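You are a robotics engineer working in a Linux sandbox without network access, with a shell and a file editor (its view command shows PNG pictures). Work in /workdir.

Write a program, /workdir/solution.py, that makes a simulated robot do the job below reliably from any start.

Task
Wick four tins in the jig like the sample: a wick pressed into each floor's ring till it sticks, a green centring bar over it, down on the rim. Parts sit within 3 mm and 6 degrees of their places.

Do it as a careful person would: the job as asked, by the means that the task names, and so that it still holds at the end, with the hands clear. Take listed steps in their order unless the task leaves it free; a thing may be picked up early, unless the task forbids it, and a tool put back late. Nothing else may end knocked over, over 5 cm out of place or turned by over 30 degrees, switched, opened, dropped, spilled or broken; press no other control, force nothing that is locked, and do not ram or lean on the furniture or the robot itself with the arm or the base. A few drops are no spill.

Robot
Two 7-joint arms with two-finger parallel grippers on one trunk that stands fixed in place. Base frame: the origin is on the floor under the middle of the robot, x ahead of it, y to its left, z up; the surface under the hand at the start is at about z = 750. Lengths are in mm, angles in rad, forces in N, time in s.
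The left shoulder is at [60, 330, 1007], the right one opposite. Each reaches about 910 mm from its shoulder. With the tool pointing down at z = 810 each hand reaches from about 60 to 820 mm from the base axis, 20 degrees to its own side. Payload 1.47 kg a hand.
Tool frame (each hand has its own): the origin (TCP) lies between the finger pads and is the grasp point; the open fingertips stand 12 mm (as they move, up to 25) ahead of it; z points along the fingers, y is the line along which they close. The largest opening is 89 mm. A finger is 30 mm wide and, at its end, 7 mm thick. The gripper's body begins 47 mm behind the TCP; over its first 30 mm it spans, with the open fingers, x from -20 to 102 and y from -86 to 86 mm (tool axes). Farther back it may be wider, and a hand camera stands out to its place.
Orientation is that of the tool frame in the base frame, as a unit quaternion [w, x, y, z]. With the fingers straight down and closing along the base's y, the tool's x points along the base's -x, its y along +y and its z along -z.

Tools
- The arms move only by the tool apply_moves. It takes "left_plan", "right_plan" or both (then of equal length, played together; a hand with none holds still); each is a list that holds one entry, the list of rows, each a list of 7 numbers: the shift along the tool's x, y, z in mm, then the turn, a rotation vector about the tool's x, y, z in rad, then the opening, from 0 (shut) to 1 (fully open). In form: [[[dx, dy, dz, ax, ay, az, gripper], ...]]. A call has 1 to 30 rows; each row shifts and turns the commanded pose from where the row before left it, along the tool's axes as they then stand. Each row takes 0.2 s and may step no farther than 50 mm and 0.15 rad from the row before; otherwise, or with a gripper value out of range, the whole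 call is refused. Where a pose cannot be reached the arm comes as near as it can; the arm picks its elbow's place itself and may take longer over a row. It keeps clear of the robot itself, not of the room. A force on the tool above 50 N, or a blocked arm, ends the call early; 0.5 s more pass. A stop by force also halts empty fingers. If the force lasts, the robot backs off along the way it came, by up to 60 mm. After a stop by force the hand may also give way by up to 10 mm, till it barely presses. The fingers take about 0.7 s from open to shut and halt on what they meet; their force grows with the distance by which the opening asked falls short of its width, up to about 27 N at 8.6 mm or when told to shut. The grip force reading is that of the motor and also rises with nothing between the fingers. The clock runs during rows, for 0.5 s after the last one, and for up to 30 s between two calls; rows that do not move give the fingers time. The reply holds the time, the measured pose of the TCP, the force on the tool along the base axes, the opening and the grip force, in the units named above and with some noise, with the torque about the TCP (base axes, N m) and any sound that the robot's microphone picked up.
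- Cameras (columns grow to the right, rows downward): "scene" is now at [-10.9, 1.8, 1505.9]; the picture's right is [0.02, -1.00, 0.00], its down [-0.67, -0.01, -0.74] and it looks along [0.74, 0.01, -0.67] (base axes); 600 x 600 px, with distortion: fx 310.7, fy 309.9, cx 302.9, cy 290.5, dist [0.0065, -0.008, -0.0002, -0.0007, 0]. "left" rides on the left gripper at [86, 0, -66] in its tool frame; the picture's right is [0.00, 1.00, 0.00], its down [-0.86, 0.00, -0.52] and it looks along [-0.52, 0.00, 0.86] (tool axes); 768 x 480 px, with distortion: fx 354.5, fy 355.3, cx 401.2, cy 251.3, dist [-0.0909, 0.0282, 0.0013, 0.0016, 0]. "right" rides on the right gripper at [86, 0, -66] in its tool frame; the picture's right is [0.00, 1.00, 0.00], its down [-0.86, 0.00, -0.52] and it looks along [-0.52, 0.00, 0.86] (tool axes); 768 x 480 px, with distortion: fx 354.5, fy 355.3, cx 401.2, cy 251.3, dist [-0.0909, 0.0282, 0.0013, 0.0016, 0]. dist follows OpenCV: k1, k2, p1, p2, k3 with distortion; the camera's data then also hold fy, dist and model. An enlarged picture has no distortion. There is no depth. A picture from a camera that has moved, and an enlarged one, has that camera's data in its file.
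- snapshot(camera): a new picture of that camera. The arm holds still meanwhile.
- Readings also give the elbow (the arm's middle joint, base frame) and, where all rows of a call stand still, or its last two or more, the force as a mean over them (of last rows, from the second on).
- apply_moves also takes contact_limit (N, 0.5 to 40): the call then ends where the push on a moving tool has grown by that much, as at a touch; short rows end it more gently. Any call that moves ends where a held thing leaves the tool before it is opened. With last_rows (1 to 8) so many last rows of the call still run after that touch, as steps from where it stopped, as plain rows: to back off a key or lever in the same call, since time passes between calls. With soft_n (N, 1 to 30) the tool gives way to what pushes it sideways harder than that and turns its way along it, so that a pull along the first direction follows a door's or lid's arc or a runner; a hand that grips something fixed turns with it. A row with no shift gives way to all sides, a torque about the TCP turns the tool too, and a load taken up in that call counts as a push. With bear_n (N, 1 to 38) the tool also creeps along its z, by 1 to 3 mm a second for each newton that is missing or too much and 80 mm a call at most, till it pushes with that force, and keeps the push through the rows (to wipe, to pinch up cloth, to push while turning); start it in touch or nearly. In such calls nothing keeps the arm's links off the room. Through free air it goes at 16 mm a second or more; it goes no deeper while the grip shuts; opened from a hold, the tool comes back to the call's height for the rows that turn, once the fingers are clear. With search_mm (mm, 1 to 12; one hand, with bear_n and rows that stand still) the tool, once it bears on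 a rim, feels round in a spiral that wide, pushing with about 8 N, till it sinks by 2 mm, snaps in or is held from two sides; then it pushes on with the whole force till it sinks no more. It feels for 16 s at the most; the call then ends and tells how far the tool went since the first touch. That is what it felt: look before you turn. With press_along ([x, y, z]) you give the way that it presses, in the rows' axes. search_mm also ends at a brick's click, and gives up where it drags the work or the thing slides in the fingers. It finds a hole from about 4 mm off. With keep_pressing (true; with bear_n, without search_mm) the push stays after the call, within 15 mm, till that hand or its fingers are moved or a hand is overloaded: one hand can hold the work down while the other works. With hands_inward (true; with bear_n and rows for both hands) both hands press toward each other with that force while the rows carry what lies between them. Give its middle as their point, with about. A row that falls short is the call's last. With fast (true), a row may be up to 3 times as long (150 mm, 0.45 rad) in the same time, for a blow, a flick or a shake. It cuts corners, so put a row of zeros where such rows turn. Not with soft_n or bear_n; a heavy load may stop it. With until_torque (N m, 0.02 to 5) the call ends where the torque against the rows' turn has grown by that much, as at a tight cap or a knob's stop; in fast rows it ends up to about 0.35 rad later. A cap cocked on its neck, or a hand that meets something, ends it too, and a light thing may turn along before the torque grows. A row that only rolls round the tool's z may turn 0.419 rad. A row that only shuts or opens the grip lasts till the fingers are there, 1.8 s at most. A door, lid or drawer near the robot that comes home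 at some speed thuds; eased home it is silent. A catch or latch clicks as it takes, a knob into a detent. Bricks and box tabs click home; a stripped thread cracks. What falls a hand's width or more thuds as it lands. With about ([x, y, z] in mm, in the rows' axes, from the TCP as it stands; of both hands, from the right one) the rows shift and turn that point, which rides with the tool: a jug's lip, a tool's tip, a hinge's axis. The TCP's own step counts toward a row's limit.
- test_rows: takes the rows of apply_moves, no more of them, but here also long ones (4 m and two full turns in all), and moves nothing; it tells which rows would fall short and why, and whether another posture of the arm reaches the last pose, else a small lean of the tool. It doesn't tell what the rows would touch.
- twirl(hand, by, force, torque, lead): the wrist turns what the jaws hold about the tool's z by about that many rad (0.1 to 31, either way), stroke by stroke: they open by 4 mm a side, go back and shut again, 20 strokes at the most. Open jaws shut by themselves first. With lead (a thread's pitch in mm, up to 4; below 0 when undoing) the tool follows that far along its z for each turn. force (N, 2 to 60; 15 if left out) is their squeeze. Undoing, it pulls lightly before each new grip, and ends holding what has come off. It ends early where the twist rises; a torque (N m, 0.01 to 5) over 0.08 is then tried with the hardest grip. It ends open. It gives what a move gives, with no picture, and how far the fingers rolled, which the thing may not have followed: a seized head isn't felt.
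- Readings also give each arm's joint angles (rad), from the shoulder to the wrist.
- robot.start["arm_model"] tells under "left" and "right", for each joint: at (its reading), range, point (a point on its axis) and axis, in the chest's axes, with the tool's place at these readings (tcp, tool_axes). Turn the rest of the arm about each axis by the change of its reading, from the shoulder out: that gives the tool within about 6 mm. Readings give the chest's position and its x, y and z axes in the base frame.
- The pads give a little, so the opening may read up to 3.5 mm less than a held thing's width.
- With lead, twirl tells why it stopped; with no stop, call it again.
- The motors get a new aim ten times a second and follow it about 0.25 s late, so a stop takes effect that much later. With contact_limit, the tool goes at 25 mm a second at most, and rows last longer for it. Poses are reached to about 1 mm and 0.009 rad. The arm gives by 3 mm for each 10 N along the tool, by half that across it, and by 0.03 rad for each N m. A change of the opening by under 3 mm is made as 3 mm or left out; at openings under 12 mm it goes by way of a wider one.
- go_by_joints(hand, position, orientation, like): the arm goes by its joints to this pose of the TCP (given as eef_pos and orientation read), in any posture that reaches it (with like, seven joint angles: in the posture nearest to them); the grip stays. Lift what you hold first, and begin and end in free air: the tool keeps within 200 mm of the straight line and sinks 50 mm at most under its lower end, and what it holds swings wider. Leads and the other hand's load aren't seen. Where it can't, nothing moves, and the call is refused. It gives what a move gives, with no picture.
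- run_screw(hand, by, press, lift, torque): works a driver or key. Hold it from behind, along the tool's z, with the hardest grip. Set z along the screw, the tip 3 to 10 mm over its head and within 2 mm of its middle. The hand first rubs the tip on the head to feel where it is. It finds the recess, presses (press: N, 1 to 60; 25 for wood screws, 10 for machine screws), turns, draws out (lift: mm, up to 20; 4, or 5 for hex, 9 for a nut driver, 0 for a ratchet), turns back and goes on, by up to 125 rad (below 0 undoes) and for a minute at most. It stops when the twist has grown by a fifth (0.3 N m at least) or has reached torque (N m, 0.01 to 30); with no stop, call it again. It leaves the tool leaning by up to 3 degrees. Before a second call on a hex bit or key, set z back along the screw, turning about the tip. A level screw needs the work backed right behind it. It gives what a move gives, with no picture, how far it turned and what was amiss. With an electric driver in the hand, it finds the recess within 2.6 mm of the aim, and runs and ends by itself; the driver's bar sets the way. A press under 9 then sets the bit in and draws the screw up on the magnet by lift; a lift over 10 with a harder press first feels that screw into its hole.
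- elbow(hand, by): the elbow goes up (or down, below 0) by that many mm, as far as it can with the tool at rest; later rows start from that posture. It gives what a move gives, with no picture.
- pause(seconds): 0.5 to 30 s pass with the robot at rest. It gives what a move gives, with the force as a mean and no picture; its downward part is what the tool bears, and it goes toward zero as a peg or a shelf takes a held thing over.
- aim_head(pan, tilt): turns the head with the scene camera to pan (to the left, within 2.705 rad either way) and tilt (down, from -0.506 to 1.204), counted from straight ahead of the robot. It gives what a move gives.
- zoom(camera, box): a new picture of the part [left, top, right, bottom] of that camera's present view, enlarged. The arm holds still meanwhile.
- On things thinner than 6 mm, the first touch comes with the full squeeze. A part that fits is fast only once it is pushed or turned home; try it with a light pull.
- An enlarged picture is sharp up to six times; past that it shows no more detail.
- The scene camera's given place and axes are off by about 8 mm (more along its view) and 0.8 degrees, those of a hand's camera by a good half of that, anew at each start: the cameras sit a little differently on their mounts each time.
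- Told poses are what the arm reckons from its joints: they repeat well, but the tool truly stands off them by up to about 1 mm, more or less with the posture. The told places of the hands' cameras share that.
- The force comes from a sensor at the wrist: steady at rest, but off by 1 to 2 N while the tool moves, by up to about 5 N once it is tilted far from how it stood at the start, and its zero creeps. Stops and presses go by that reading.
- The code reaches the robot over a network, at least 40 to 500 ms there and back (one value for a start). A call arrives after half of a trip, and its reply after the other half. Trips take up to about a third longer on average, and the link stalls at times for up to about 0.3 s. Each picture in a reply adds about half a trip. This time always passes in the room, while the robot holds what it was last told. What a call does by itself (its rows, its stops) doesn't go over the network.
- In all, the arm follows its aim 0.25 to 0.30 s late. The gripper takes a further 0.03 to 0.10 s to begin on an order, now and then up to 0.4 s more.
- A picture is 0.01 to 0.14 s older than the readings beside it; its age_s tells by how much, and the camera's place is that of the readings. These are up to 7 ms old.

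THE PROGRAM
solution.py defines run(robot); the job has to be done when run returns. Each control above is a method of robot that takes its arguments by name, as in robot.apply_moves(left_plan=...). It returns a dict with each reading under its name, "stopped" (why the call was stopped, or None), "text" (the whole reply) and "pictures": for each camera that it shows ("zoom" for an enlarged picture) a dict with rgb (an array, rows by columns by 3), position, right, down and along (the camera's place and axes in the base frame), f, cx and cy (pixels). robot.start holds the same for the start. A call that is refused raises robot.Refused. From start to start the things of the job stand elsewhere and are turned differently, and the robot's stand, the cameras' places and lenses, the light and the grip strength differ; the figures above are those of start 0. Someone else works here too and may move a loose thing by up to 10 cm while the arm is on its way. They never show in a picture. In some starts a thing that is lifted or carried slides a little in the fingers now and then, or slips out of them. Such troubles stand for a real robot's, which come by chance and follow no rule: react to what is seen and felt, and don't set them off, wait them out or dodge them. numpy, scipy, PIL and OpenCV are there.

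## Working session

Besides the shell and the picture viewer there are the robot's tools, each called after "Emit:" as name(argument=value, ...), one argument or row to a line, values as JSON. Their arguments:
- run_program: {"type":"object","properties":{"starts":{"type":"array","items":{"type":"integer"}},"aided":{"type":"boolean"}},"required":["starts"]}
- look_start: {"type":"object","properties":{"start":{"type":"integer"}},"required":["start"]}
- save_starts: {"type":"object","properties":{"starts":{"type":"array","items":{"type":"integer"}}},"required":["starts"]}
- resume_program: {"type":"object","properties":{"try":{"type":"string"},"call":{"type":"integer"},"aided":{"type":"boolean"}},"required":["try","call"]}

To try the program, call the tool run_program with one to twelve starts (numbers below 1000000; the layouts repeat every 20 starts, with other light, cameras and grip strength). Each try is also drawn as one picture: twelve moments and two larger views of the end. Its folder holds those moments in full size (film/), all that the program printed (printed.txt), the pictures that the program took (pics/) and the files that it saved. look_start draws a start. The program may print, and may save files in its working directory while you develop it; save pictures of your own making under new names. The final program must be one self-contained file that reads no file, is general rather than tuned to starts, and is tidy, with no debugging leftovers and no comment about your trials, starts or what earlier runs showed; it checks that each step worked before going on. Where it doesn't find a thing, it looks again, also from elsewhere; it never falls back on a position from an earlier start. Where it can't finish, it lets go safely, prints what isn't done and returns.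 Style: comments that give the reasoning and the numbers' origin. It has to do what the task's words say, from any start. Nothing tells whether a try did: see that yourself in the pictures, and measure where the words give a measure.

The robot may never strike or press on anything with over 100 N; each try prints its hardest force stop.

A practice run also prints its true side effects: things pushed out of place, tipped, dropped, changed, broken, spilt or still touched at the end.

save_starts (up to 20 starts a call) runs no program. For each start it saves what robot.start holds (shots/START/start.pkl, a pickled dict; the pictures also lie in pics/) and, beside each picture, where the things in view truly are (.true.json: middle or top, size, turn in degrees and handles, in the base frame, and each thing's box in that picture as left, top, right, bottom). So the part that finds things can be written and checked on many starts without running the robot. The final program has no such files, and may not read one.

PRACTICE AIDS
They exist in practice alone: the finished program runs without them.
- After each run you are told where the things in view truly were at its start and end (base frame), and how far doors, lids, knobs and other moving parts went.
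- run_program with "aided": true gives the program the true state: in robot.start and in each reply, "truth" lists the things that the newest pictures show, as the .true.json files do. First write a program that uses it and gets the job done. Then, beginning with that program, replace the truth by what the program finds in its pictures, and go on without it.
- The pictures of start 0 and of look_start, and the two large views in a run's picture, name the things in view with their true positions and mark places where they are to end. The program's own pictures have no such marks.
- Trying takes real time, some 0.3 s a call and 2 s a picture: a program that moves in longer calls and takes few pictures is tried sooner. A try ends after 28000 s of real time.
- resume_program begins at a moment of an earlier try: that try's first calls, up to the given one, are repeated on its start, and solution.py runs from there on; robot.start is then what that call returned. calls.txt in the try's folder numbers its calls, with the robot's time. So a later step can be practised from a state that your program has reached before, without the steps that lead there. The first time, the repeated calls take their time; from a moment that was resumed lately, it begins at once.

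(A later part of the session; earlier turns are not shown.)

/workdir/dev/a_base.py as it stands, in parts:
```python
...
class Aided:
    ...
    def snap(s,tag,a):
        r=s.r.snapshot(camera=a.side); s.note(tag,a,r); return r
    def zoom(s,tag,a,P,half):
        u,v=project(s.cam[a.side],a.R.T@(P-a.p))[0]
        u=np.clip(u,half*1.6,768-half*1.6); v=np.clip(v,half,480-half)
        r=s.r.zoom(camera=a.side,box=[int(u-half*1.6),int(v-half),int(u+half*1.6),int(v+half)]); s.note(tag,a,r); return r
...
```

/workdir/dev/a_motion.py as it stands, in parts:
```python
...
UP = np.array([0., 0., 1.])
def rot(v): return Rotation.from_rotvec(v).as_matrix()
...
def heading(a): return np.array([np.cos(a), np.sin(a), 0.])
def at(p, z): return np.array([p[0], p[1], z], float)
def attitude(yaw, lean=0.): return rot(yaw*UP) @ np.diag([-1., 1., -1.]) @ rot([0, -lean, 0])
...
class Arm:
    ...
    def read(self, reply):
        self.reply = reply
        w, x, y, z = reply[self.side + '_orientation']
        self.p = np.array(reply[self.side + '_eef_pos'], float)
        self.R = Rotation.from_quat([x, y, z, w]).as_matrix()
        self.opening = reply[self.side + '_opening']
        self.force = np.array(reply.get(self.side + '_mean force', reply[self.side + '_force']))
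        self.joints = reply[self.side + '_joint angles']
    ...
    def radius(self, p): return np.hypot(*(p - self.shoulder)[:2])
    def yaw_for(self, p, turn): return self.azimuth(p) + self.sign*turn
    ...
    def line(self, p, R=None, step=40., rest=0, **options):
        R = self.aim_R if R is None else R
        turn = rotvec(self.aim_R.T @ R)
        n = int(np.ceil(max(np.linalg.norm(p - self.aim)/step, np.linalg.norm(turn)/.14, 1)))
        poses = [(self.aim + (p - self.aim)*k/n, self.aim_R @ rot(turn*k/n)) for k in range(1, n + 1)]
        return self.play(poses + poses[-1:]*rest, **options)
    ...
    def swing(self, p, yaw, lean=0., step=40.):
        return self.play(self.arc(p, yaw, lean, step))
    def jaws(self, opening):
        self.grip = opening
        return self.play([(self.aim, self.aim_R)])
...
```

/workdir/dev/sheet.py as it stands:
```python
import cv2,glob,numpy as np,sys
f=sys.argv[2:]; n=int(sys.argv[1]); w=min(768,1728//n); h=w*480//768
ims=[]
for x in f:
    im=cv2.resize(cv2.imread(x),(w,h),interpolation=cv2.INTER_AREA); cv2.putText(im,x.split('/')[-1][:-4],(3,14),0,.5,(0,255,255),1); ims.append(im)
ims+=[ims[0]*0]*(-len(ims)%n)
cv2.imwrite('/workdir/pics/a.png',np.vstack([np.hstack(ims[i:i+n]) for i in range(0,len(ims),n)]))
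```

Emit:
run_program(
  starts=[59],
  aided=true,
)

```text
start 59: the program ran to its end; ended at 379 s after 201 calls; force stops 0; side effects: none; picture: runs/023_start59/film.png
truly, at the start (base frame, mm): wicking jig middle [515.0, 140.0, 761.0], turned -90.0 degrees; candle tin middle [331.0, 216.0, 771.0], turned -157.0 degrees; tabbed wick middle [523.0, -27.0, 796.0], turned -89.0 degrees; centring bar middle [369.0, 104.0, 758.0], turned 113.0 degrees; candle tin middle [489.0, 405.0, 771.0], turned -144.0 degrees; tabbed wick middle [524.0, -65.0, 796.0], turned -89.0 degrees; centring bar middle [365.0, -165.0, 758.0], turned 75.0 degrees; candle tin middle [482.0, 306.0, 771.0], turned -73.0 degrees; tabbed wick middle [524.0, -103.0, 796.0], turned -89.0 degrees; centring bar middle [427.0, -119.0, 758.0], turned 73.0 degrees; candle tin middle [393.0, 401.0, 771.0], turned 89.0 degrees; tabbed wick middle [525.0, -141.0, 796.0], turned -89.0 degrees; centring bar middle [404.0, -32.0, 758.0], turned 156.0 degrees; wick plate middle [521.0, -84.0, 754.0], turned -89.0 degrees; sample board middle [735.0, 157.0, 793.0], turned -94.0 degrees; spray button middle [825.0, 206.0, 854.0], slid to -0.0 (shut 0.0, open 4.0)
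truly, at the end (base frame, mm): wicking jig middle [515.0, 140.0, 761.0], turned -90.0 degrees; candle tin middle [326.0, 217.0, 771.0], turned -150.0 degrees; tabbed wick middle [489.0, 404.0, 791.0], turned -45.0 degrees; centring bar middle [369.0, 104.0, 758.0], turned 113.0 degrees; candle tin middle [488.0, 404.0, 771.0], turned -146.0 degrees; centring bar middle [365.0, -165.0, 758.0], turned 75.0 degrees; candle tin middle [479.0, 305.0, 771.0], turned -68.0 degrees; tabbed wick middle [390.0, 398.0, 791.0], turned -28.0 degrees; centring bar middle [427.0, -119.0, 758.0], turned 73.0 degrees; candle tin middle [390.0, 398.0, 771.0], turned 90.0 degrees; tabbed wick middle [326.0, 217.0, 791.0], turned -53.0 degrees; centring bar middle [404.0, -32.0, 758.0], turned 156.0 degrees; wick plate middle [521.0, -84.0, 754.0], turned -89.0 degrees; sample board middle [735.0, 157.0, 793.0], turned -94.0 degrees
truly, parts that move: spray button slides from 0 (shut) to 4 (open) mm: -0 at the start, -0 to -0 on the way, -0 at the end
8:7.7/1.8S <17/17> <34/34> <57/57> [7:0/0S] [9:0/0S] [12:0/0S]
4:3.7/0.8- | 4:3.7/0.7S <17/17> <34/34> <57/57> [7:0/0S] [9:4/0-] | 4:3.8/0.6- | 1.2:1.1/0.3S <17/17> <34/34> <57/57> [7:0/0S] [9:0/0S] [12:0/0-]
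15:14.6/3.6- | 15:14.4/3.4- | 1.2:1.0/0.3- | 1.2:0.9/0.2-
2.5:2.5/0.2- | 2.5:2.1/0.1- | 2.5:2.6/0.4- | 1.2:1.3/0.4S <17/17> <34/34> <57/57> [7:0/0S] [9:0/0-]
```

```bash
cd /workdir; f=$(ls runs/017_start59/pics/*.png | sed -n '4,19p'); python dev/sheet.py 3 $(echo $f | cut -d' ' -f1-15)
```

```text
(no output)
```

View /workdir/pics/a.png

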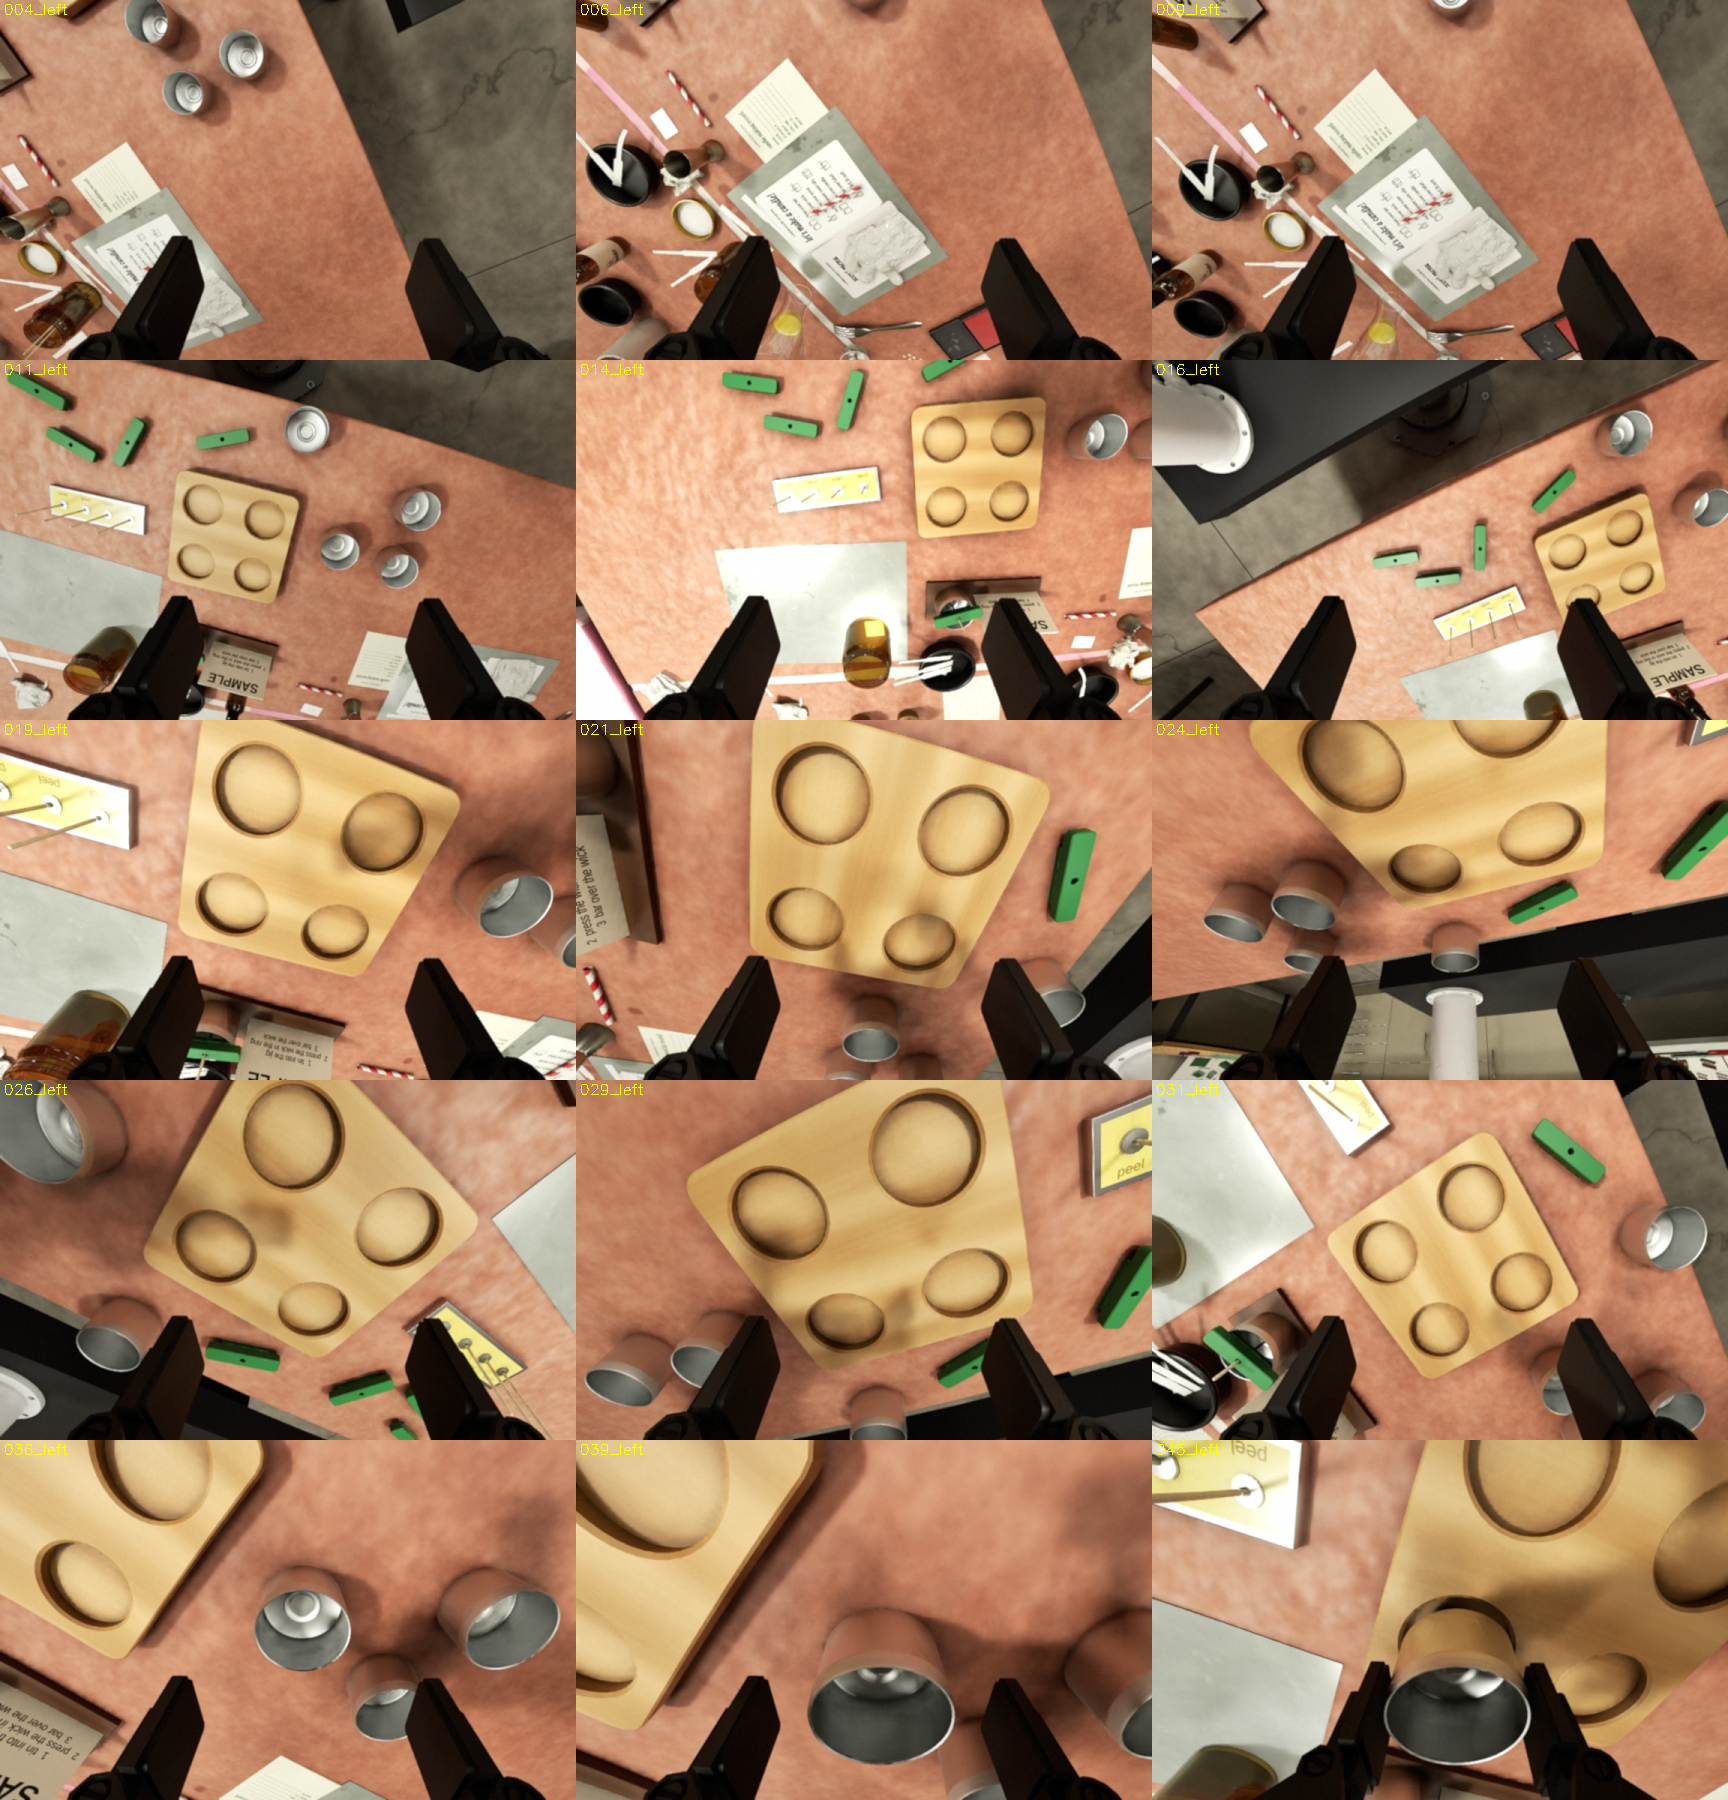

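```bash
cd /workdir && cat > dev/b_vision.py <<'E'
from scipy.optimize import least_squares
from scipy.signal import fftconvolve
from scipy import ndimage
LIGHT, WARM, LIME = np.eye(3)
def unit(v): return v/np.linalg.norm(v, axis=-1, keepdims=True)
def fingertip(opening): return np.interp(opening, [0, 18, 58, 75, 89], [24.5, 25.4, 21.5, 17.5, 12.5])
def finger_boxes(opening):
    tip, w = fingertip(opening), opening/2
    boxes = [((-15, w, tip - 22), (15, w + 7.5, tip)), ((-15, w, tip - 48), (15, w + 15, tip - 20)), ((-20, w - 4, -60), (20, w + 32, tip - 42))]
    return [np.array([[x, s*y, z] for x in (a[0], b[0]) for y in (a[1], b[1]) for z in (a[2], b[2])]) for a, b in boxes for s in (1, -1)]

class View:
    def __init__(self, picture, p, R, opening, fix):
        self.p, self.R, self.opening = p, R, opening
        self.told = picture
        self.rgb = picture['rgb']
        r, g, b = np.log(cv2.GaussianBlur(picture['rgb'].astype(np.float32), (0, 0), .7) + 12).transpose(2, 0, 1)
        self.colour = np.dstack([(r + g + b)/3, r - b, 2*g - r - b])
        self.correct(fix)
        clear = np.ones(self.rgb.shape[:2], np.uint8)
        margin = 1. if np.any(fix) else 5.
        for box in finger_boxes(opening):
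            grown = box + margin*np.sign(box - box.mean(0))
            cv2.fillConvexPoly(clear, cv2.convexHull(np.clip(self.project(p + grown @ R.T, False), -1e4, 1e4).astype(np.int32)), 0)
        clear[[0, 1, -2, -1]] = clear[:, [0, 1, -2, -1]] = 0
        self.clear = clear
    def correct(self, fix):
        t = self.told
        self.origin = np.asarray(t['position']) + self.R @ fix[:3]
        self.axes = np.array([t['right'], t['down'], t['along']]) @ rot(self.R @ fix[3:]).T
    def project(self, P, distort=True):
        t = self.told
        q = (P - self.origin) @ self.axes.T
        x, y = q[..., 0]/np.maximum(q[..., 2], 1.), q[..., 1]/np.maximum(q[..., 2], 1.)
        if distort and t.get('dist') is not None:
            k1, k2, p1, p2, k3 = t['dist']
            r2 = np.minimum(x*x + y*y, 2.5)
            k = 1 + r2*(k1 + r2*(k2 + r2*k3))
            x, y = x*k + 2*p1*x*y + p2*(r2 + 2*x*x), y*k + p1*(r2 + 2*y*y) + 2*p2*x*y
        return np.stack([t['f']*x + t['cx'], t.get('fy', t['f'])*y + t['cy']], -1)
    def sample(self, P):
        uv = self.project(P).astype(np.float32)
        return cv2.remap(self.colour, uv, None, cv2.INTER_LINEAR, borderMode=cv2.BORDER_REPLICATE), cv2.remap(self.clear, uv, None, cv2.INTER_NEAREST) > 0
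    def pixel_size(self, P):
        return np.mean((P - self.origin) @ self.axes[2])/self.told['f']

def across(axis):
    a = unit(np.cross(axis, [1., 0, 0] if abs(axis[0]) < .8 else [0, 1., 0]))
    return a, np.cross(axis, a)
def circle(centre, radius, cue, axis=UP, n=60):
    a, b = across(axis)
    angle = np.arange(n)[:, None]*2*np.pi/n
    out = np.cos(angle)*a + np.sin(angle)*b
    return centre + radius*out, out, np.cross(axis, out), np.tile(cue, (n, 1))
def join(*parts): return [np.concatenate(p) for p in zip(*parts)]

def find_edges(view, outline, reach):
    P, out, along, cue = outline
    uv = view.project(P)
    tangent = unit(view.project(P + .1*along) - uv)
    normal = np.stack([tangent[:, 1], -tangent[:, 0]], 1)
    normal *= np.sign(np.sum(normal*(view.project(P + .1*out) - uv), 1, keepdims=True))
    size = view.pixel_size(P)
    n = int(max(reach/size, 2)) + 3
    offsets = np.arange(-2*n, 2*n + 1)/2
    spots = (uv[:, None] + offsets[:, None]*normal[:, None]).astype(np.float32)
    profile = sum(cv2.remap(view.colour, (spots + k*tangent[:, None]).astype(np.float32), None, cv2.INTER_LINEAR, borderMode=cv2.BORDER_REPLICATE) for k in (-1.5, 0, 1.5))/3
    clear = cv2.remap(view.clear, spots, None, cv2.INTER_NEAREST) > 0
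    rise = ndimage.gaussian_filter1d(np.einsum('ijk,ik->ij', profile, cue), 1.6, axis=1, order=1)*2
    rise = rise*ndimage.minimum_filter1d(clear, 5, axis=1)
    peak = np.zeros_like(rise)
    peak[:, 4:-4] = (rise*(rise >= ndimage.maximum_filter1d(rise, 3, axis=1)))[:, 4:-4]
    best = np.clip(np.argmax(peak*(1 - .5*(offsets/n)**2), 1), 1, len(offsets) - 2)
    i = np.arange(len(P))
    a, b, c = rise[i, best - 1], rise[i, best], rise[i, best + 1]
    shift = offsets[best] + np.clip(.25*(a - c)/np.minimum(a - 2*b + c, -1e-9), -.5, .5)
    seen = clear[:, 2*n]
    weight = np.clip(peak[i, best]/.04 - .25, 0, 1)*seen
    return uv + shift[:, None]*normal, normal*size, weight, seen

def fit(views, model, guess, spread, reaches=(4., 2., 1.)):
    guess, spread = np.asarray(guess, float), np.asarray(spread, float)
    x = guess
    for reach in reaches:
        found = [find_edges(v, model(x, v), reach) for v in views]
        def gaps(x):
            return np.concatenate([np.sum((v.project(model(x, v)[0]) - uv)*normal, 1) for v, (uv, normal, _, _) in zip(views, found)])
        weight, seen = (np.concatenate([f[k] for f in found]) for k in (2, 3))
        scale = max(reach/5, .15)
        for k in range(6):
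            gap = gaps(x)
            J = np.stack([(gaps(x + d) - gap)*1e3 for d in np.diag(spread*1e-3)], 1)
            w = weight/(1 + (gap/(scale*max(3 - k, 1)))**2)/(4*scale)**2
            cov = np.linalg.inv(J.T @ (J*w[:, None]) + np.eye(len(x)))
            x = x - spread*(cov @ (J.T @ (w*gap) + (x - guess)/spread))
    gap = gaps(x)
    tolerance = max(.35, 1.2*np.mean([np.linalg.norm(f[1][0]) for f in found]))
    support = np.sum(weight*(np.abs(gap) < tolerance))/max(seen.sum(), .4*len(seen))
    fit.info = dict(gap=gap, weight=weight, found=found, sd=spread*np.sqrt(np.diag(cov)))
    return x, support
E
cat > dev/data.py <<'E'
import json,glob,sys,numpy as np,cv2
from scipy.spatial.transform import Rotation
def load(path):
    d=json.load(open(path+'.json'))
    for k in ('position','right','down','along','dist'):
        if k in d: d[k]=np.array(d[k],float)
    d['rgb']=cv2.imread(path+'.png')[:,:,::-1].copy()
    return d
def records(run):
    fs=sorted([f[:-4] for f in glob.glob(f'/workdir/runs/{run}/pics/*.png') if not f.split('/')[-1].startswith('000') and 'scene' not in f],key=lambda f:int(f.split('/')[-1].split('_')[0]))
    ms=[json.loads(l) for l in open(f'/workdir/runs/{run}/meta.jsonl')]
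    for m,f in zip(ms,fs):
        m['file']=f; w,x,y,z=m['q']; m['R']=Rotation.from_quat([x,y,z,w]).as_matrix(); m['p']=np.array(m['p'])
    return ms
def near(m,name,p):
    l=[t for t in m['truth'] if t['name']==name]
    return min(l,key=lambda t:np.hypot(t['centre'][0]-p[0],t['centre'][1]-p[1])) if l else None
def draw(view,outline=None,found=None,k=1):
    im=np.ascontiguousarray(view.rgb[:,:,::-1]).copy()
    if k!=1: im=cv2.resize(im,None,fx=k,fy=k,interpolation=cv2.INTER_CUBIC)
    cs,_=cv2.findContours(cv2.resize(1-view.clear,None,fx=k,fy=k,interpolation=0),cv2.RETR_LIST,cv2.CHAIN_APPROX_NONE); cv2.drawContours(im,cs,-1,(255,128,0),1)
    if outline is not None:
        for u in view.project(outline[0]): cv2.circle(im,tuple(np.clip((u+.5)*k-.5,-1e4,1e4).round().astype(int)),1,(0,255,0),-1)
    if found is not None:
        for u,w in zip(found[0],found[2]):
            if w>.2: cv2.circle(im,tuple(((u+.5)*k-.5).round().astype(int)),1,(255,0,255),-1)
    return im
def sheet(ims,n,name='a',w=None):
    w=w or min(768,1728//n); h=int(w*ims[0].shape[0]/ims[0].shape[1])
    ims=[cv2.resize(i,(w,h),interpolation=cv2.INTER_AREA) for i in ims]; ims+=[ims[0]*0]*(-len(ims)%n)
    cv2.imwrite(f'/workdir/pics/{name}.png',np.vstack([np.hstack(ims[i:i+n]) for i in range(0,len(ims),n)]))
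E
cat > dev/t1.py <<'E'
import os; os.chdir('/tmp')
exec(open('/workdir/dev/a_motion.py').read()); exec(open('/workdir/dev/b_vision.py').read()); exec(open('/workdir/dev/data.py').read())
np.set_printoptions(precision=3,suppress=True,linewidth=200)
ms=records('017_start59')
vs=[View(load(m['file']),m['p'],m['R'],m['opening'],np.zeros(6)) for m in ms if m['tag']=='calib']
def jig(x,r=31.75,pitch=95):
    return join(*[circle(x[:3]+rot(x[3]*UP)@[i*pitch/2,j*pitch/2,0],r,LIGHT,n=48) for i in(1,-1) for j in(1,-1)])
def model(x,v):
    v.correct(x[6:12]); return jig(x,x[4],x[5])
t=time.time()
g=[515,140,772,0,31.75,95,0,0,0,0,0,0]
x,s=fit(vs,model,g,[10,10,3,.05,1,1,5,5,5,.01,.01,.01],(12,8,5,3,1.5,1,1))
print(x,s,time.time()-t); print(fit.info['sd']); I=fit.info
gap=I['gap'].reshape(len(vs),-1); w=I['weight'].reshape(len(vs),-1)
print([round(float(np.median(np.abs(g[w_>.5]))),2) for g,w_ in zip(gap,w)])
sheet([draw(v,model(x,v),f) for v,f in zip(vs,I['found'])],3)
E
python dev/t1.py
```

```text
[515.816 139.419 768.961   0.     29.932  94.741  -3.301  -1.033  -0.596   0.009   0.     -0.006] 0.920372385523761 1.083745002746582
[0.06  0.062 0.628 0.002 0.129 0.404 0.524 0.32  0.393 0.001 0.001 0.002]
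[0.16, 0.15, 0.1, 0.12, 0.21, 0.12]
```

View /workdir/pics/a.png

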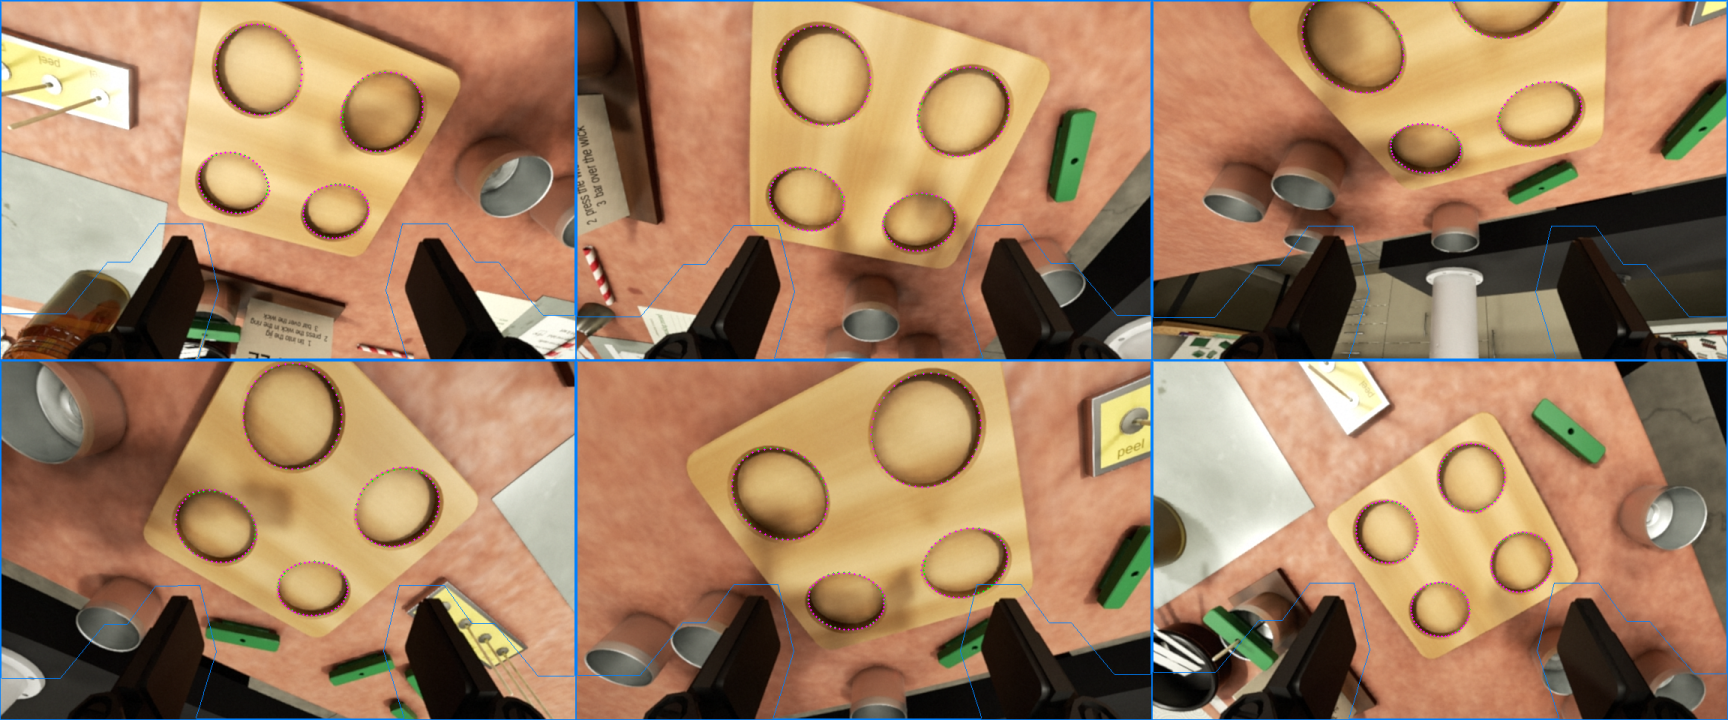

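```bash
cd /workdir && cat > dev/h.py <<'E'
import os; os.chdir('/tmp')
exec(open('/workdir/dev/a_motion.py').read()); exec(open('/workdir/dev/b_vision.py').read()); exec(open('/workdir/dev/data.py').read())
np.set_printoptions(precision=3,suppress=True,linewidth=200)
def orthorgb(v,c,z,half,res):
    n=int(2*half*res); g=(np.arange(n)-(n-1)/2)/res
    X,Y=np.meshgrid(c[0]-g,c[1]-g,indexing='ij')
    uv=v.project(np.dstack([X,Y,X*0+z])).astype(np.float32)
    return cv2.remap(np.ascontiguousarray(v.rgb[:,:,::-1]),uv,None,cv2.INTER_CUBIC)
E
cat > dev/t1.py <<'E'
exec(open('/workdir/dev/h.py').read())
ms=records('017_start59')
fix=np.array([-3.3,-1.03,-.6,.009,0,-.006])
vs=[View(load(m['file']),m['p'],m['R'],m['opening'],fix) for m in ms if m['tag']=='calib']
ims=[orthorgb(vs[0],[468.4,92],772,50,5.6),orthorgb(vs[4],[563.2,92],772,50,5.6),orthorgb(vs[5],[515.8,139.4],772,100,2.8)]
sheet(ims,3,w=560)
import matplotlib; matplotlib.use('Agg')
E
python dev/t1.py 2>&1 | tail -1
```

```text
ModuleNotFoundError: No module named 'matplotlib'
```

View /workdir/pics/a.png

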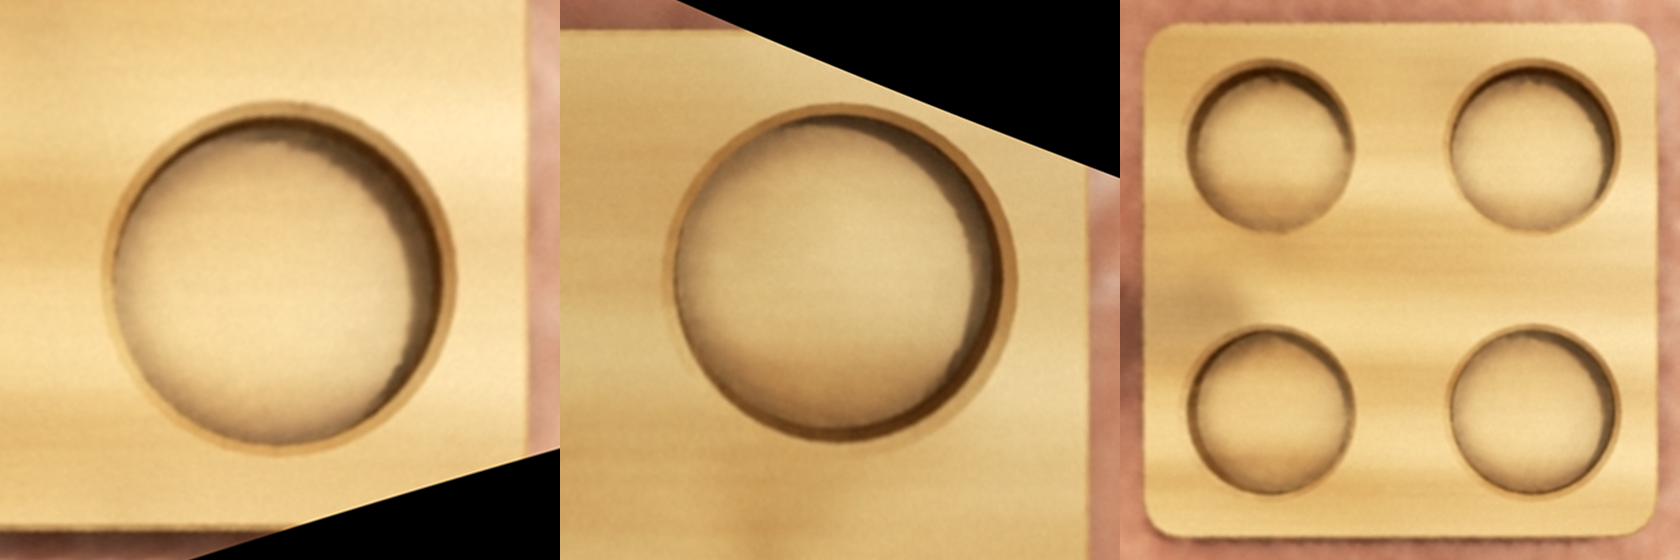

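```bash
cd /workdir && cat >> dev/b_vision.py <<'E'
def keep(outline, mask): return [a[mask] for a in outline]
def side(centre, out, along, half, cue, n):
    s = np.linspace(-half, half, n)[:, None]
    return centre + s*along, np.tile(out, (n, 1)), np.tile(along, (n, 1)), np.tile(cue, (n, 1))
E
cat > dev/t1.py <<'E'
exec(open('/workdir/dev/h.py').read())
ms=records('017_start59')
vs=[View(load(m['file']),m['p'],m['R'],m['opening'],np.zeros(6)) for m in ms if m['tag']=='calib']
def jig(x,v,d,full=True):
    rb,db,rm,pitch,half=d
    parts=[]
    for k in range(4):
        out,along=heading(x[3]+k*np.pi/2),heading(x[3]+(k+1)*np.pi/2)
        c=x[:3]+(out+along)*pitch/2
        P,o,a,cue=side(x[:3]+out*half,out,along,72,-LIME,24); parts.append((P,o,a,cue*((v.origin-P[0])@out<0)))
        P,o,a,cue=circle(c-db*UP,rb,LIGHT,n=48); e=v.origin-P
        parts.append((P,o,a,cue*(np.sum(e*o,1)<.7*e[:,2])[:,None]))
        P,o,a,cue=circle(c,rm,LIGHT*full,n=48); parts.append((P,o,a,cue*(np.sum(e*o,1)<.3*e[:,2])[:,None]))
    return join(*parts)
def model(x,v,full=True):
    v.correct(x[4:10]); return jig(x,v,x[10:],full)
t=time.time()
g=[515,140,772,0,0,0,0,0,0,0,30,2.5,32,95,92.5]
x,s=fit(vs,lambda x,v:model(x,v,False),g,[10,10,3,.05,5,5,5,.01,.01,.01,.01,.01,.01,.01,.01],(12,8,5,3))
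print(x,s)
x,s=fit(vs,model,x,[10,10,3,.05,5,5,5,.01,.01,.01,1,1,1,1,1],(1.5,1,.7))
print(x,s,time.time()-t); print(fit.info['sd']); I=fit.info
gap=I['gap'].reshape(len(vs),-1); w=I['weight'].reshape(len(vs),-1)
print([round(float(np.median(np.abs(g[w_>.5]))),2) for g,w_ in zip(gap,w)])
for v in vs:
    v.correct(x[4:10]); y,s=fit([v],lambda y,v:jig(y,v,x[10:]),x[:4],[2,2,2,.02],(1,.7)); print(y-x[:4],s,np.median(np.abs(fit.info['gap'][fit.info['weight']>.5])))
E
python dev/t1.py
```

```text
[515.801 139.428 771.216   0.     -3.247  -1.147  -0.744   0.009   0.     -0.006  30.      2.5    32.     94.999  92.5  ] 0.5481148403195764
[515.814 139.449 771.088   0.001  -2.776  -1.169  -0.58    0.009  -0.001  -0.006  30.024   2.663  31.855  95.125  92.668] 0.7536882910251078 2.977858781814575
[0.034 0.034 0.356 0.001 0.287 0.182 0.247 0.001 0.001 0.001 0.077 0.128 0.088 0.235 0.229]
[0.17, 0.16, 0.11, 0.14, 0.19, 0.25]
[ 0.164 -0.006  0.055 -0.   ] 0.799419205842763 0.11174453342785699
[-0.038 -0.136 -0.105  0.   ] 0.785827187543035 0.13305261249845693
[-0.059  0.004 -0.149  0.   ] 0.7090947250582723 0.1053268561440017
[0.032 0.097 0.02  0.   ] 0.7621080846559433 0.1363072266610021
[-0.115  0.118  0.202  0.   ] 0.7736441624167845 0.111569950095009
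[-0.107 -0.083  0.217  0.001] 0.6894552878034542 0.235549804203302
```

```bash
cd /workdir && cat > dev/t2.py <<'E'
exec(open('/workdir/dev/h.py').read())
ms=records('017_start59'); fix=np.array([-2.9,-1.17,-.6,.009,-.001,-.006])
ims=[]
for m in ms:
    if m['tag'] in('tin held','tin placed','candle tin hover','tin grasp','wick held','wick pressed'):
        t=near(m,'candle tin',m['p']); c=np.array(t['centre'])+[0,0,21]
        v=View(load(m['file']),m['p'],m['R'],m['opening'],fix)
        x,s=fit([v],lambda x,v:circle(x,29,WARM,n=90),c,[5,5,5],(4,2,1))
        I=fit.info; print(m['tag'],x-c,round(s,2),round(np.median(np.abs(I['gap'][I['weight']>.5])),2),I['sd'])
        if len(ims)<3 or m['tag'].startswith('wick') and len(ims)<5: ims.append(draw(v,None,I['found'][0]))
m=[m for m in ms if m['tag']=='wick held'][0]
ims.append(cv2.resize(cv2.imread(m['file']+'.png')[130:290,270:526],(768,480),interpolation=cv2.INTER_CUBIC))
sheet(ims,3)
E
python dev/t2.py
```

```text
candle tin hover [ 1.33   1.36  -2.274] 0.82 0.16 [0.257 0.287 0.66 ]
tin grasp [ 1.078  1.689 -1.626] 0.92 0.1 [0.257 0.286 0.326]
tin held [ 1.869 -0.065 -1.438] 0.89 0.18 [0.499 0.356 0.48 ]
tin placed [ 1.484  0.915 -2.382] 0.91 0.08 [0.287 0.202 0.528]
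candle tin hover [ 1.773  0.72  -2.495] 0.98 0.11 [0.307 0.197 0.532]
tin grasp [ 1.936  0.706 -1.526] 0.9 0.09 [0.335 0.213 0.329]
tin held [ 1.971  0.319 -1.262] 0.88 0.07 [0.401 0.349 0.413]
tin placed [ 1.667  1.062 -2.75 ] 1.0 0.11 [0.279 0.245 0.54 ]
candle tin hover [ 1.392  1.683 -2.546] 0.87 0.12 [0.202 0.319 0.586]
tin grasp [ 1.466  1.871 -2.039] 0.92 0.09 [0.208 0.31  0.329]
tin held [ 2.263  0.305 -2.319] 1.0 0.06 [0.39  0.262 0.391]
tin placed [ 1.815  0.048 -2.857] 1.0 0.09 [0.284 0.164 0.493]
candle tin hover [ 1.603  0.725 -2.407] 0.82 0.14 [0.191 0.318 0.601]
tin grasp [ 1.628  1.144 -1.83 ] 0.8 0.13 [0.211 0.369 0.346]
tin held [ 1.806  0.318 -1.496] 1.0 0.05 [0.384 0.308 0.385]
tin placed [ 1.968  0.529 -2.341] 0.98 0.07 [0.278 0.232 0.548]
wick held [ 2.124  0.764 -3.038] 0.92 0.03 [0.32  0.172 0.579]
wick pressed [ 2.202  0.639 -2.241] 0.89 0.08 [0.372 0.217 0.598]
wick pressed [ 2.53   0.035 -2.206] 0.9 0.09 [0.369 0.217 0.601]
wick held [ 2.08   1.155 -3.054] 1.0 0.04 [0.293 0.18  0.547]
wick pressed [ 2.155  1.166 -2.248] 1.0 0.07 [0.322 0.227 0.555]
wick pressed [ 2.515  1.274 -2.501] 0.98 0.06 [0.317 0.22  0.54 ]
wick pressed [ 2.417  1.176 -2.39 ] 0.97 0.06 [0.326 0.22  0.556]
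wick held [ 2.65  -0.052 -3.01 ] 1.0 0.04 [0.316 0.145 0.544]
wick pressed [ 2.042  0.752 -2.334] 0.98 0.09 [0.355 0.159 0.544]
wick held [ 2.742  0.387 -3.269] 0.99 0.04 [0.3   0.18  0.563]
wick pressed [ 2.766  1.258 -2.379] 0.99 0.08 [0.324 0.189 0.501]
wick pressed [ 2.336  0.989 -2.504] 1.0 0.08 [0.325 0.187 0.513]
wick pressed [ 2.405  0.774 -2.405] 1.0 0.07 [0.319 0.181 0.493]
```

View /workdir/pics/a.png

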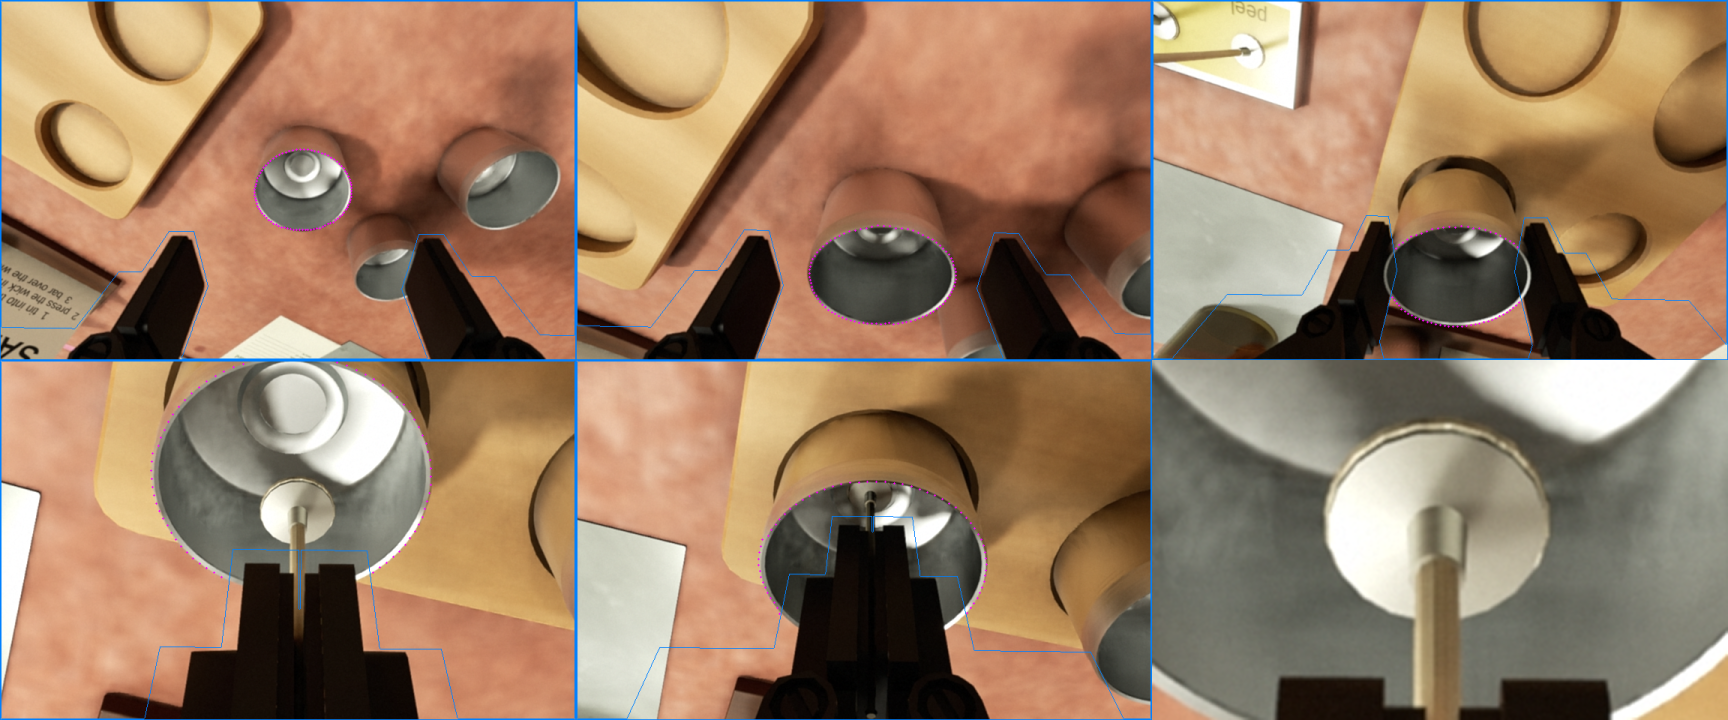

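```bash
cd /workdir && cat > dev/t2.py <<'E'
exec(open('/workdir/dev/h.py').read())
ms=records('017_start59'); fix=np.array([-2.9,-1.17,-.6,.009,-.001,-.006])
V=lambda m:View(load(m['file']),m['p'],m['R'],m['opening'],fix)
for i,m in enumerate(ms):
    if m['tag']=='tin grasp' or m['tag']=='wick held full':
        g=[ms[i-1],m] if m['tag']=='tin grasp' else [m,ms[i+1]]
        t=near(m,'candle tin',m['p']); c=np.array(t['centre'])+[0,0,21]
        x,s=fit([V(k) for k in g],lambda x,v:circle(x[:3],x[3],WARM,n=90),[*c,29],[5,5,5,1],(4,2,1))
        I=fit.info; print(m['tag'],x[:3]-c,x[3],round(s,2),round(np.median(np.abs(I['gap'][I['weight']>.5])),2),I['sd'])
ims=[]
for i,m in enumerate(ms):
    if m['tag']=='wick hover zoom':
        c=np.array(near(m,'tabbed wick',m['p'])['centre'])-[0,0,36.5]
        vs=[V(m),V(ms[i+1])]
        x,s=fit(vs,lambda x,v:circle(x[:3],x[3],WARM,n=60),[*c,7.5],[5,5,5,1],(3,1.5,.7))
        I=fit.info; print(m['tag'],x[:3]-c,x[3],round(s,2),round(np.median(np.abs(I['gap'][I['weight']>.5])),2),I['sd'])
        u,w=vs[1].project(x[:3]).astype(int)
        ims.append(draw(vs[1],None,I['found'][1],3)[3*w-200:3*w+200,3*u-200:3*u+200])
sheet(ims,4,w=400)
E
python dev/t2.py
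```

```text
tin grasp [ 0.275  0.714 -0.594] 28.534994388107595 0.82 0.17 [0.395 0.35  0.515 0.198]
tin grasp [ 0.579  0.158 -0.321] 28.51798609585399 0.95 0.1 [0.369 0.193 0.458 0.151]
tin grasp [ 0.885  0.954 -1.129] 28.653726347034997 0.89 0.11 [0.263 0.372 0.474 0.165]
tin grasp [ 0.891 -0.244 -0.559] 28.53702566943586 0.79 0.11 [0.271 0.378 0.486 0.184]
wick held full [0.096 0.093 0.209] 28.410166924436016 0.94 0.15 [0.727 0.232 1.041 0.25 ]
wick held full [ 0.551  0.488 -0.425] 28.50038452287472 1.0 0.14 [0.701 0.354 1.052 0.26 ]
wick held full [ 0.393 -0.553  0.587] 28.31835800426748 0.9 0.14 [0.796 0.189 1.144 0.272]
wick held full [ 1.188 -0.322 -0.637] 28.531417807513154 0.95 0.12 [0.691 0.301 1.009 0.263]
wick hover zoom [ 1.408  0.041 -1.348] 7.426149629707595 0.77 0.09 [0.568 0.11  1.083 0.093]
wick hover zoom [ 0.773  0.167 -1.243] 7.502582815347076 0.55 0.07 [0.724 0.117 1.517 0.103]
wick hover zoom [ 1.389 -0.388 -1.155] 7.391969864689844 0.77 0.12 [0.568 0.122 1.082 0.092]
wick hover zoom [-0.124 -0.392  0.827] 7.329290636904493 0.82 0.08 [0.541 0.108 1.034 0.086]
```

View /workdir/pics/a.png

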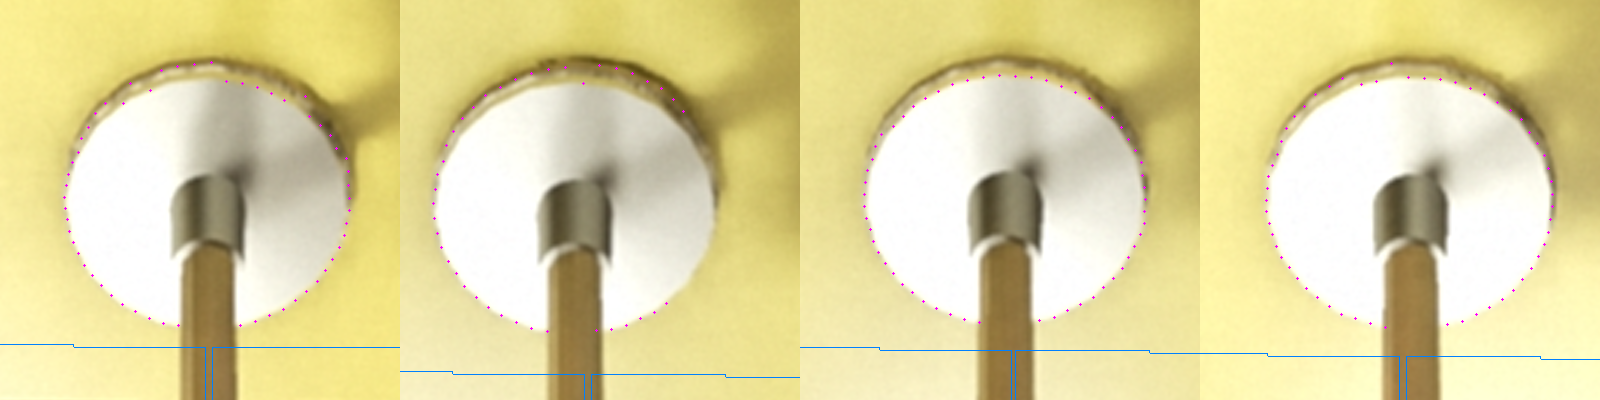

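```bash
cd /workdir && cat > dev/e1.py <<'E'
FIX=np.array([-2.9,-1.17,-.6,.009,-.001,-.006])
def run(robot):
    s=Aided(robot); L,Rt=s.L,s.Rt
    T=s.truth
    tins,wicks,bars=[[np.array(t['centre']) for t in T if t['name']==n] for n in('candle tin','tabbed wick','centring bar')]
    park=np.array([230,-560,1080.]); Rt.swing(park,Rt.yaw_for(park,.7))
    wicks.sort(key=L.radius); tins.sort(key=lambda p:-L.radius(p))
    def lv(name,p): return s.near(name,p,L.reply['truth'])
    def live(name,p): return np.array(lv(name,p)['centre'])
    def Z(tag,P,half): return View(s.zoom(tag,L,P,half)['pictures']['zoom'],L.p,L.R,L.opening,FIX)
    def rim(C):
        x,sup=fit([Z('rim',at(C,785),140)],lambda x,v:circle(x,28.5,WARM,n=90),at(C,791.4),[5,5,.05],(4,2,1)); return x
    def tabmodel(x,v):
        o=circle(x,7.4,WARM); return keep(o,o[1]@(L.R[:,0])<.5)
    for C,p in zip(tins,wicks):
        L.grip=.25
        L.swing(at(p,915),L.yaw_for(p,.7)); s.snap('x',L); p=live('tabbed wick',p); L.line(at(p,820)); L.jaws(0.); z0=L.p[2]
        x,sup=fit([Z('tab',at(p,765),80)],tabmodel,at(p,758.9),[3,3,.05],(3,1.5,.7)); tab=L.R.T@(x-L.p); axis=L.R.T@UP
        L.line(at(p,915)); L.swing(at(C,915),L.yaw_for(C,.7),step=25); s.snap('x',L); L.line(at(C,870)); C=live('candle tin',C); L.line(at(C,835)); R=attitude(L.yaw_for(C,.7))
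        if L.opening<1: print('lost'); L.line(at(C,915)); continue
        print('tab',np.round(tab,2),np.round(axis,3))
        out=[]
        def pull():
            L.line(at(L.aim,z0+9),step=3); return live('candle tin',C)[2]>775
        for k,n in enumerate([1.2,1.2,2.5,1.2,2.5,1.2,4,1.2,2.5,1.2]):
            L.line(at(C,z0+15),R,step=5); C=rim(live('candle tin',C)); A=C-L.R@tab
            L.line(at(A,z0-3.6),step=2,rest=2)
            L.line(L.aim,rest=20,bear_n=n); f=L.force; zp=L.p[2]
            C2=rim(C); off=(L.p+L.R@tab-C2)[:2]; tilt=(L.R@axis)[:2]
            stuck=pull(); out.append(f'{f[2]:.1f}/{np.hypot(*f[:2]):.1f} o{np.hypot(*off):.1f} t{1e3*np.hypot(*tilt):.0f} z{zp-z0:.1f} {"S" if stuck else "-"}')
            for j in range(3):
                if not stuck: break
                L.line(at(L.aim,zp-.2),step=3); Rt_=R@rot([0,.06*(-1)**j,0]); L.line(L.aim+(R-Rt_)@tab,Rt_); L.line(at(A,z0+9),R,step=3)
                stuck=live('candle tin',C)[2]>775
            if stuck: out.append('still'); break
        print(' | '.join(out))
        L.line(at(C,z0-4),step=2); L.jaws(.2); L.line(at(C,915))
E
cat dev/a_motion.py dev/b_vision.py dev/a_base.py dev/e1.py > solution.py
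```

```text
(no output)
```

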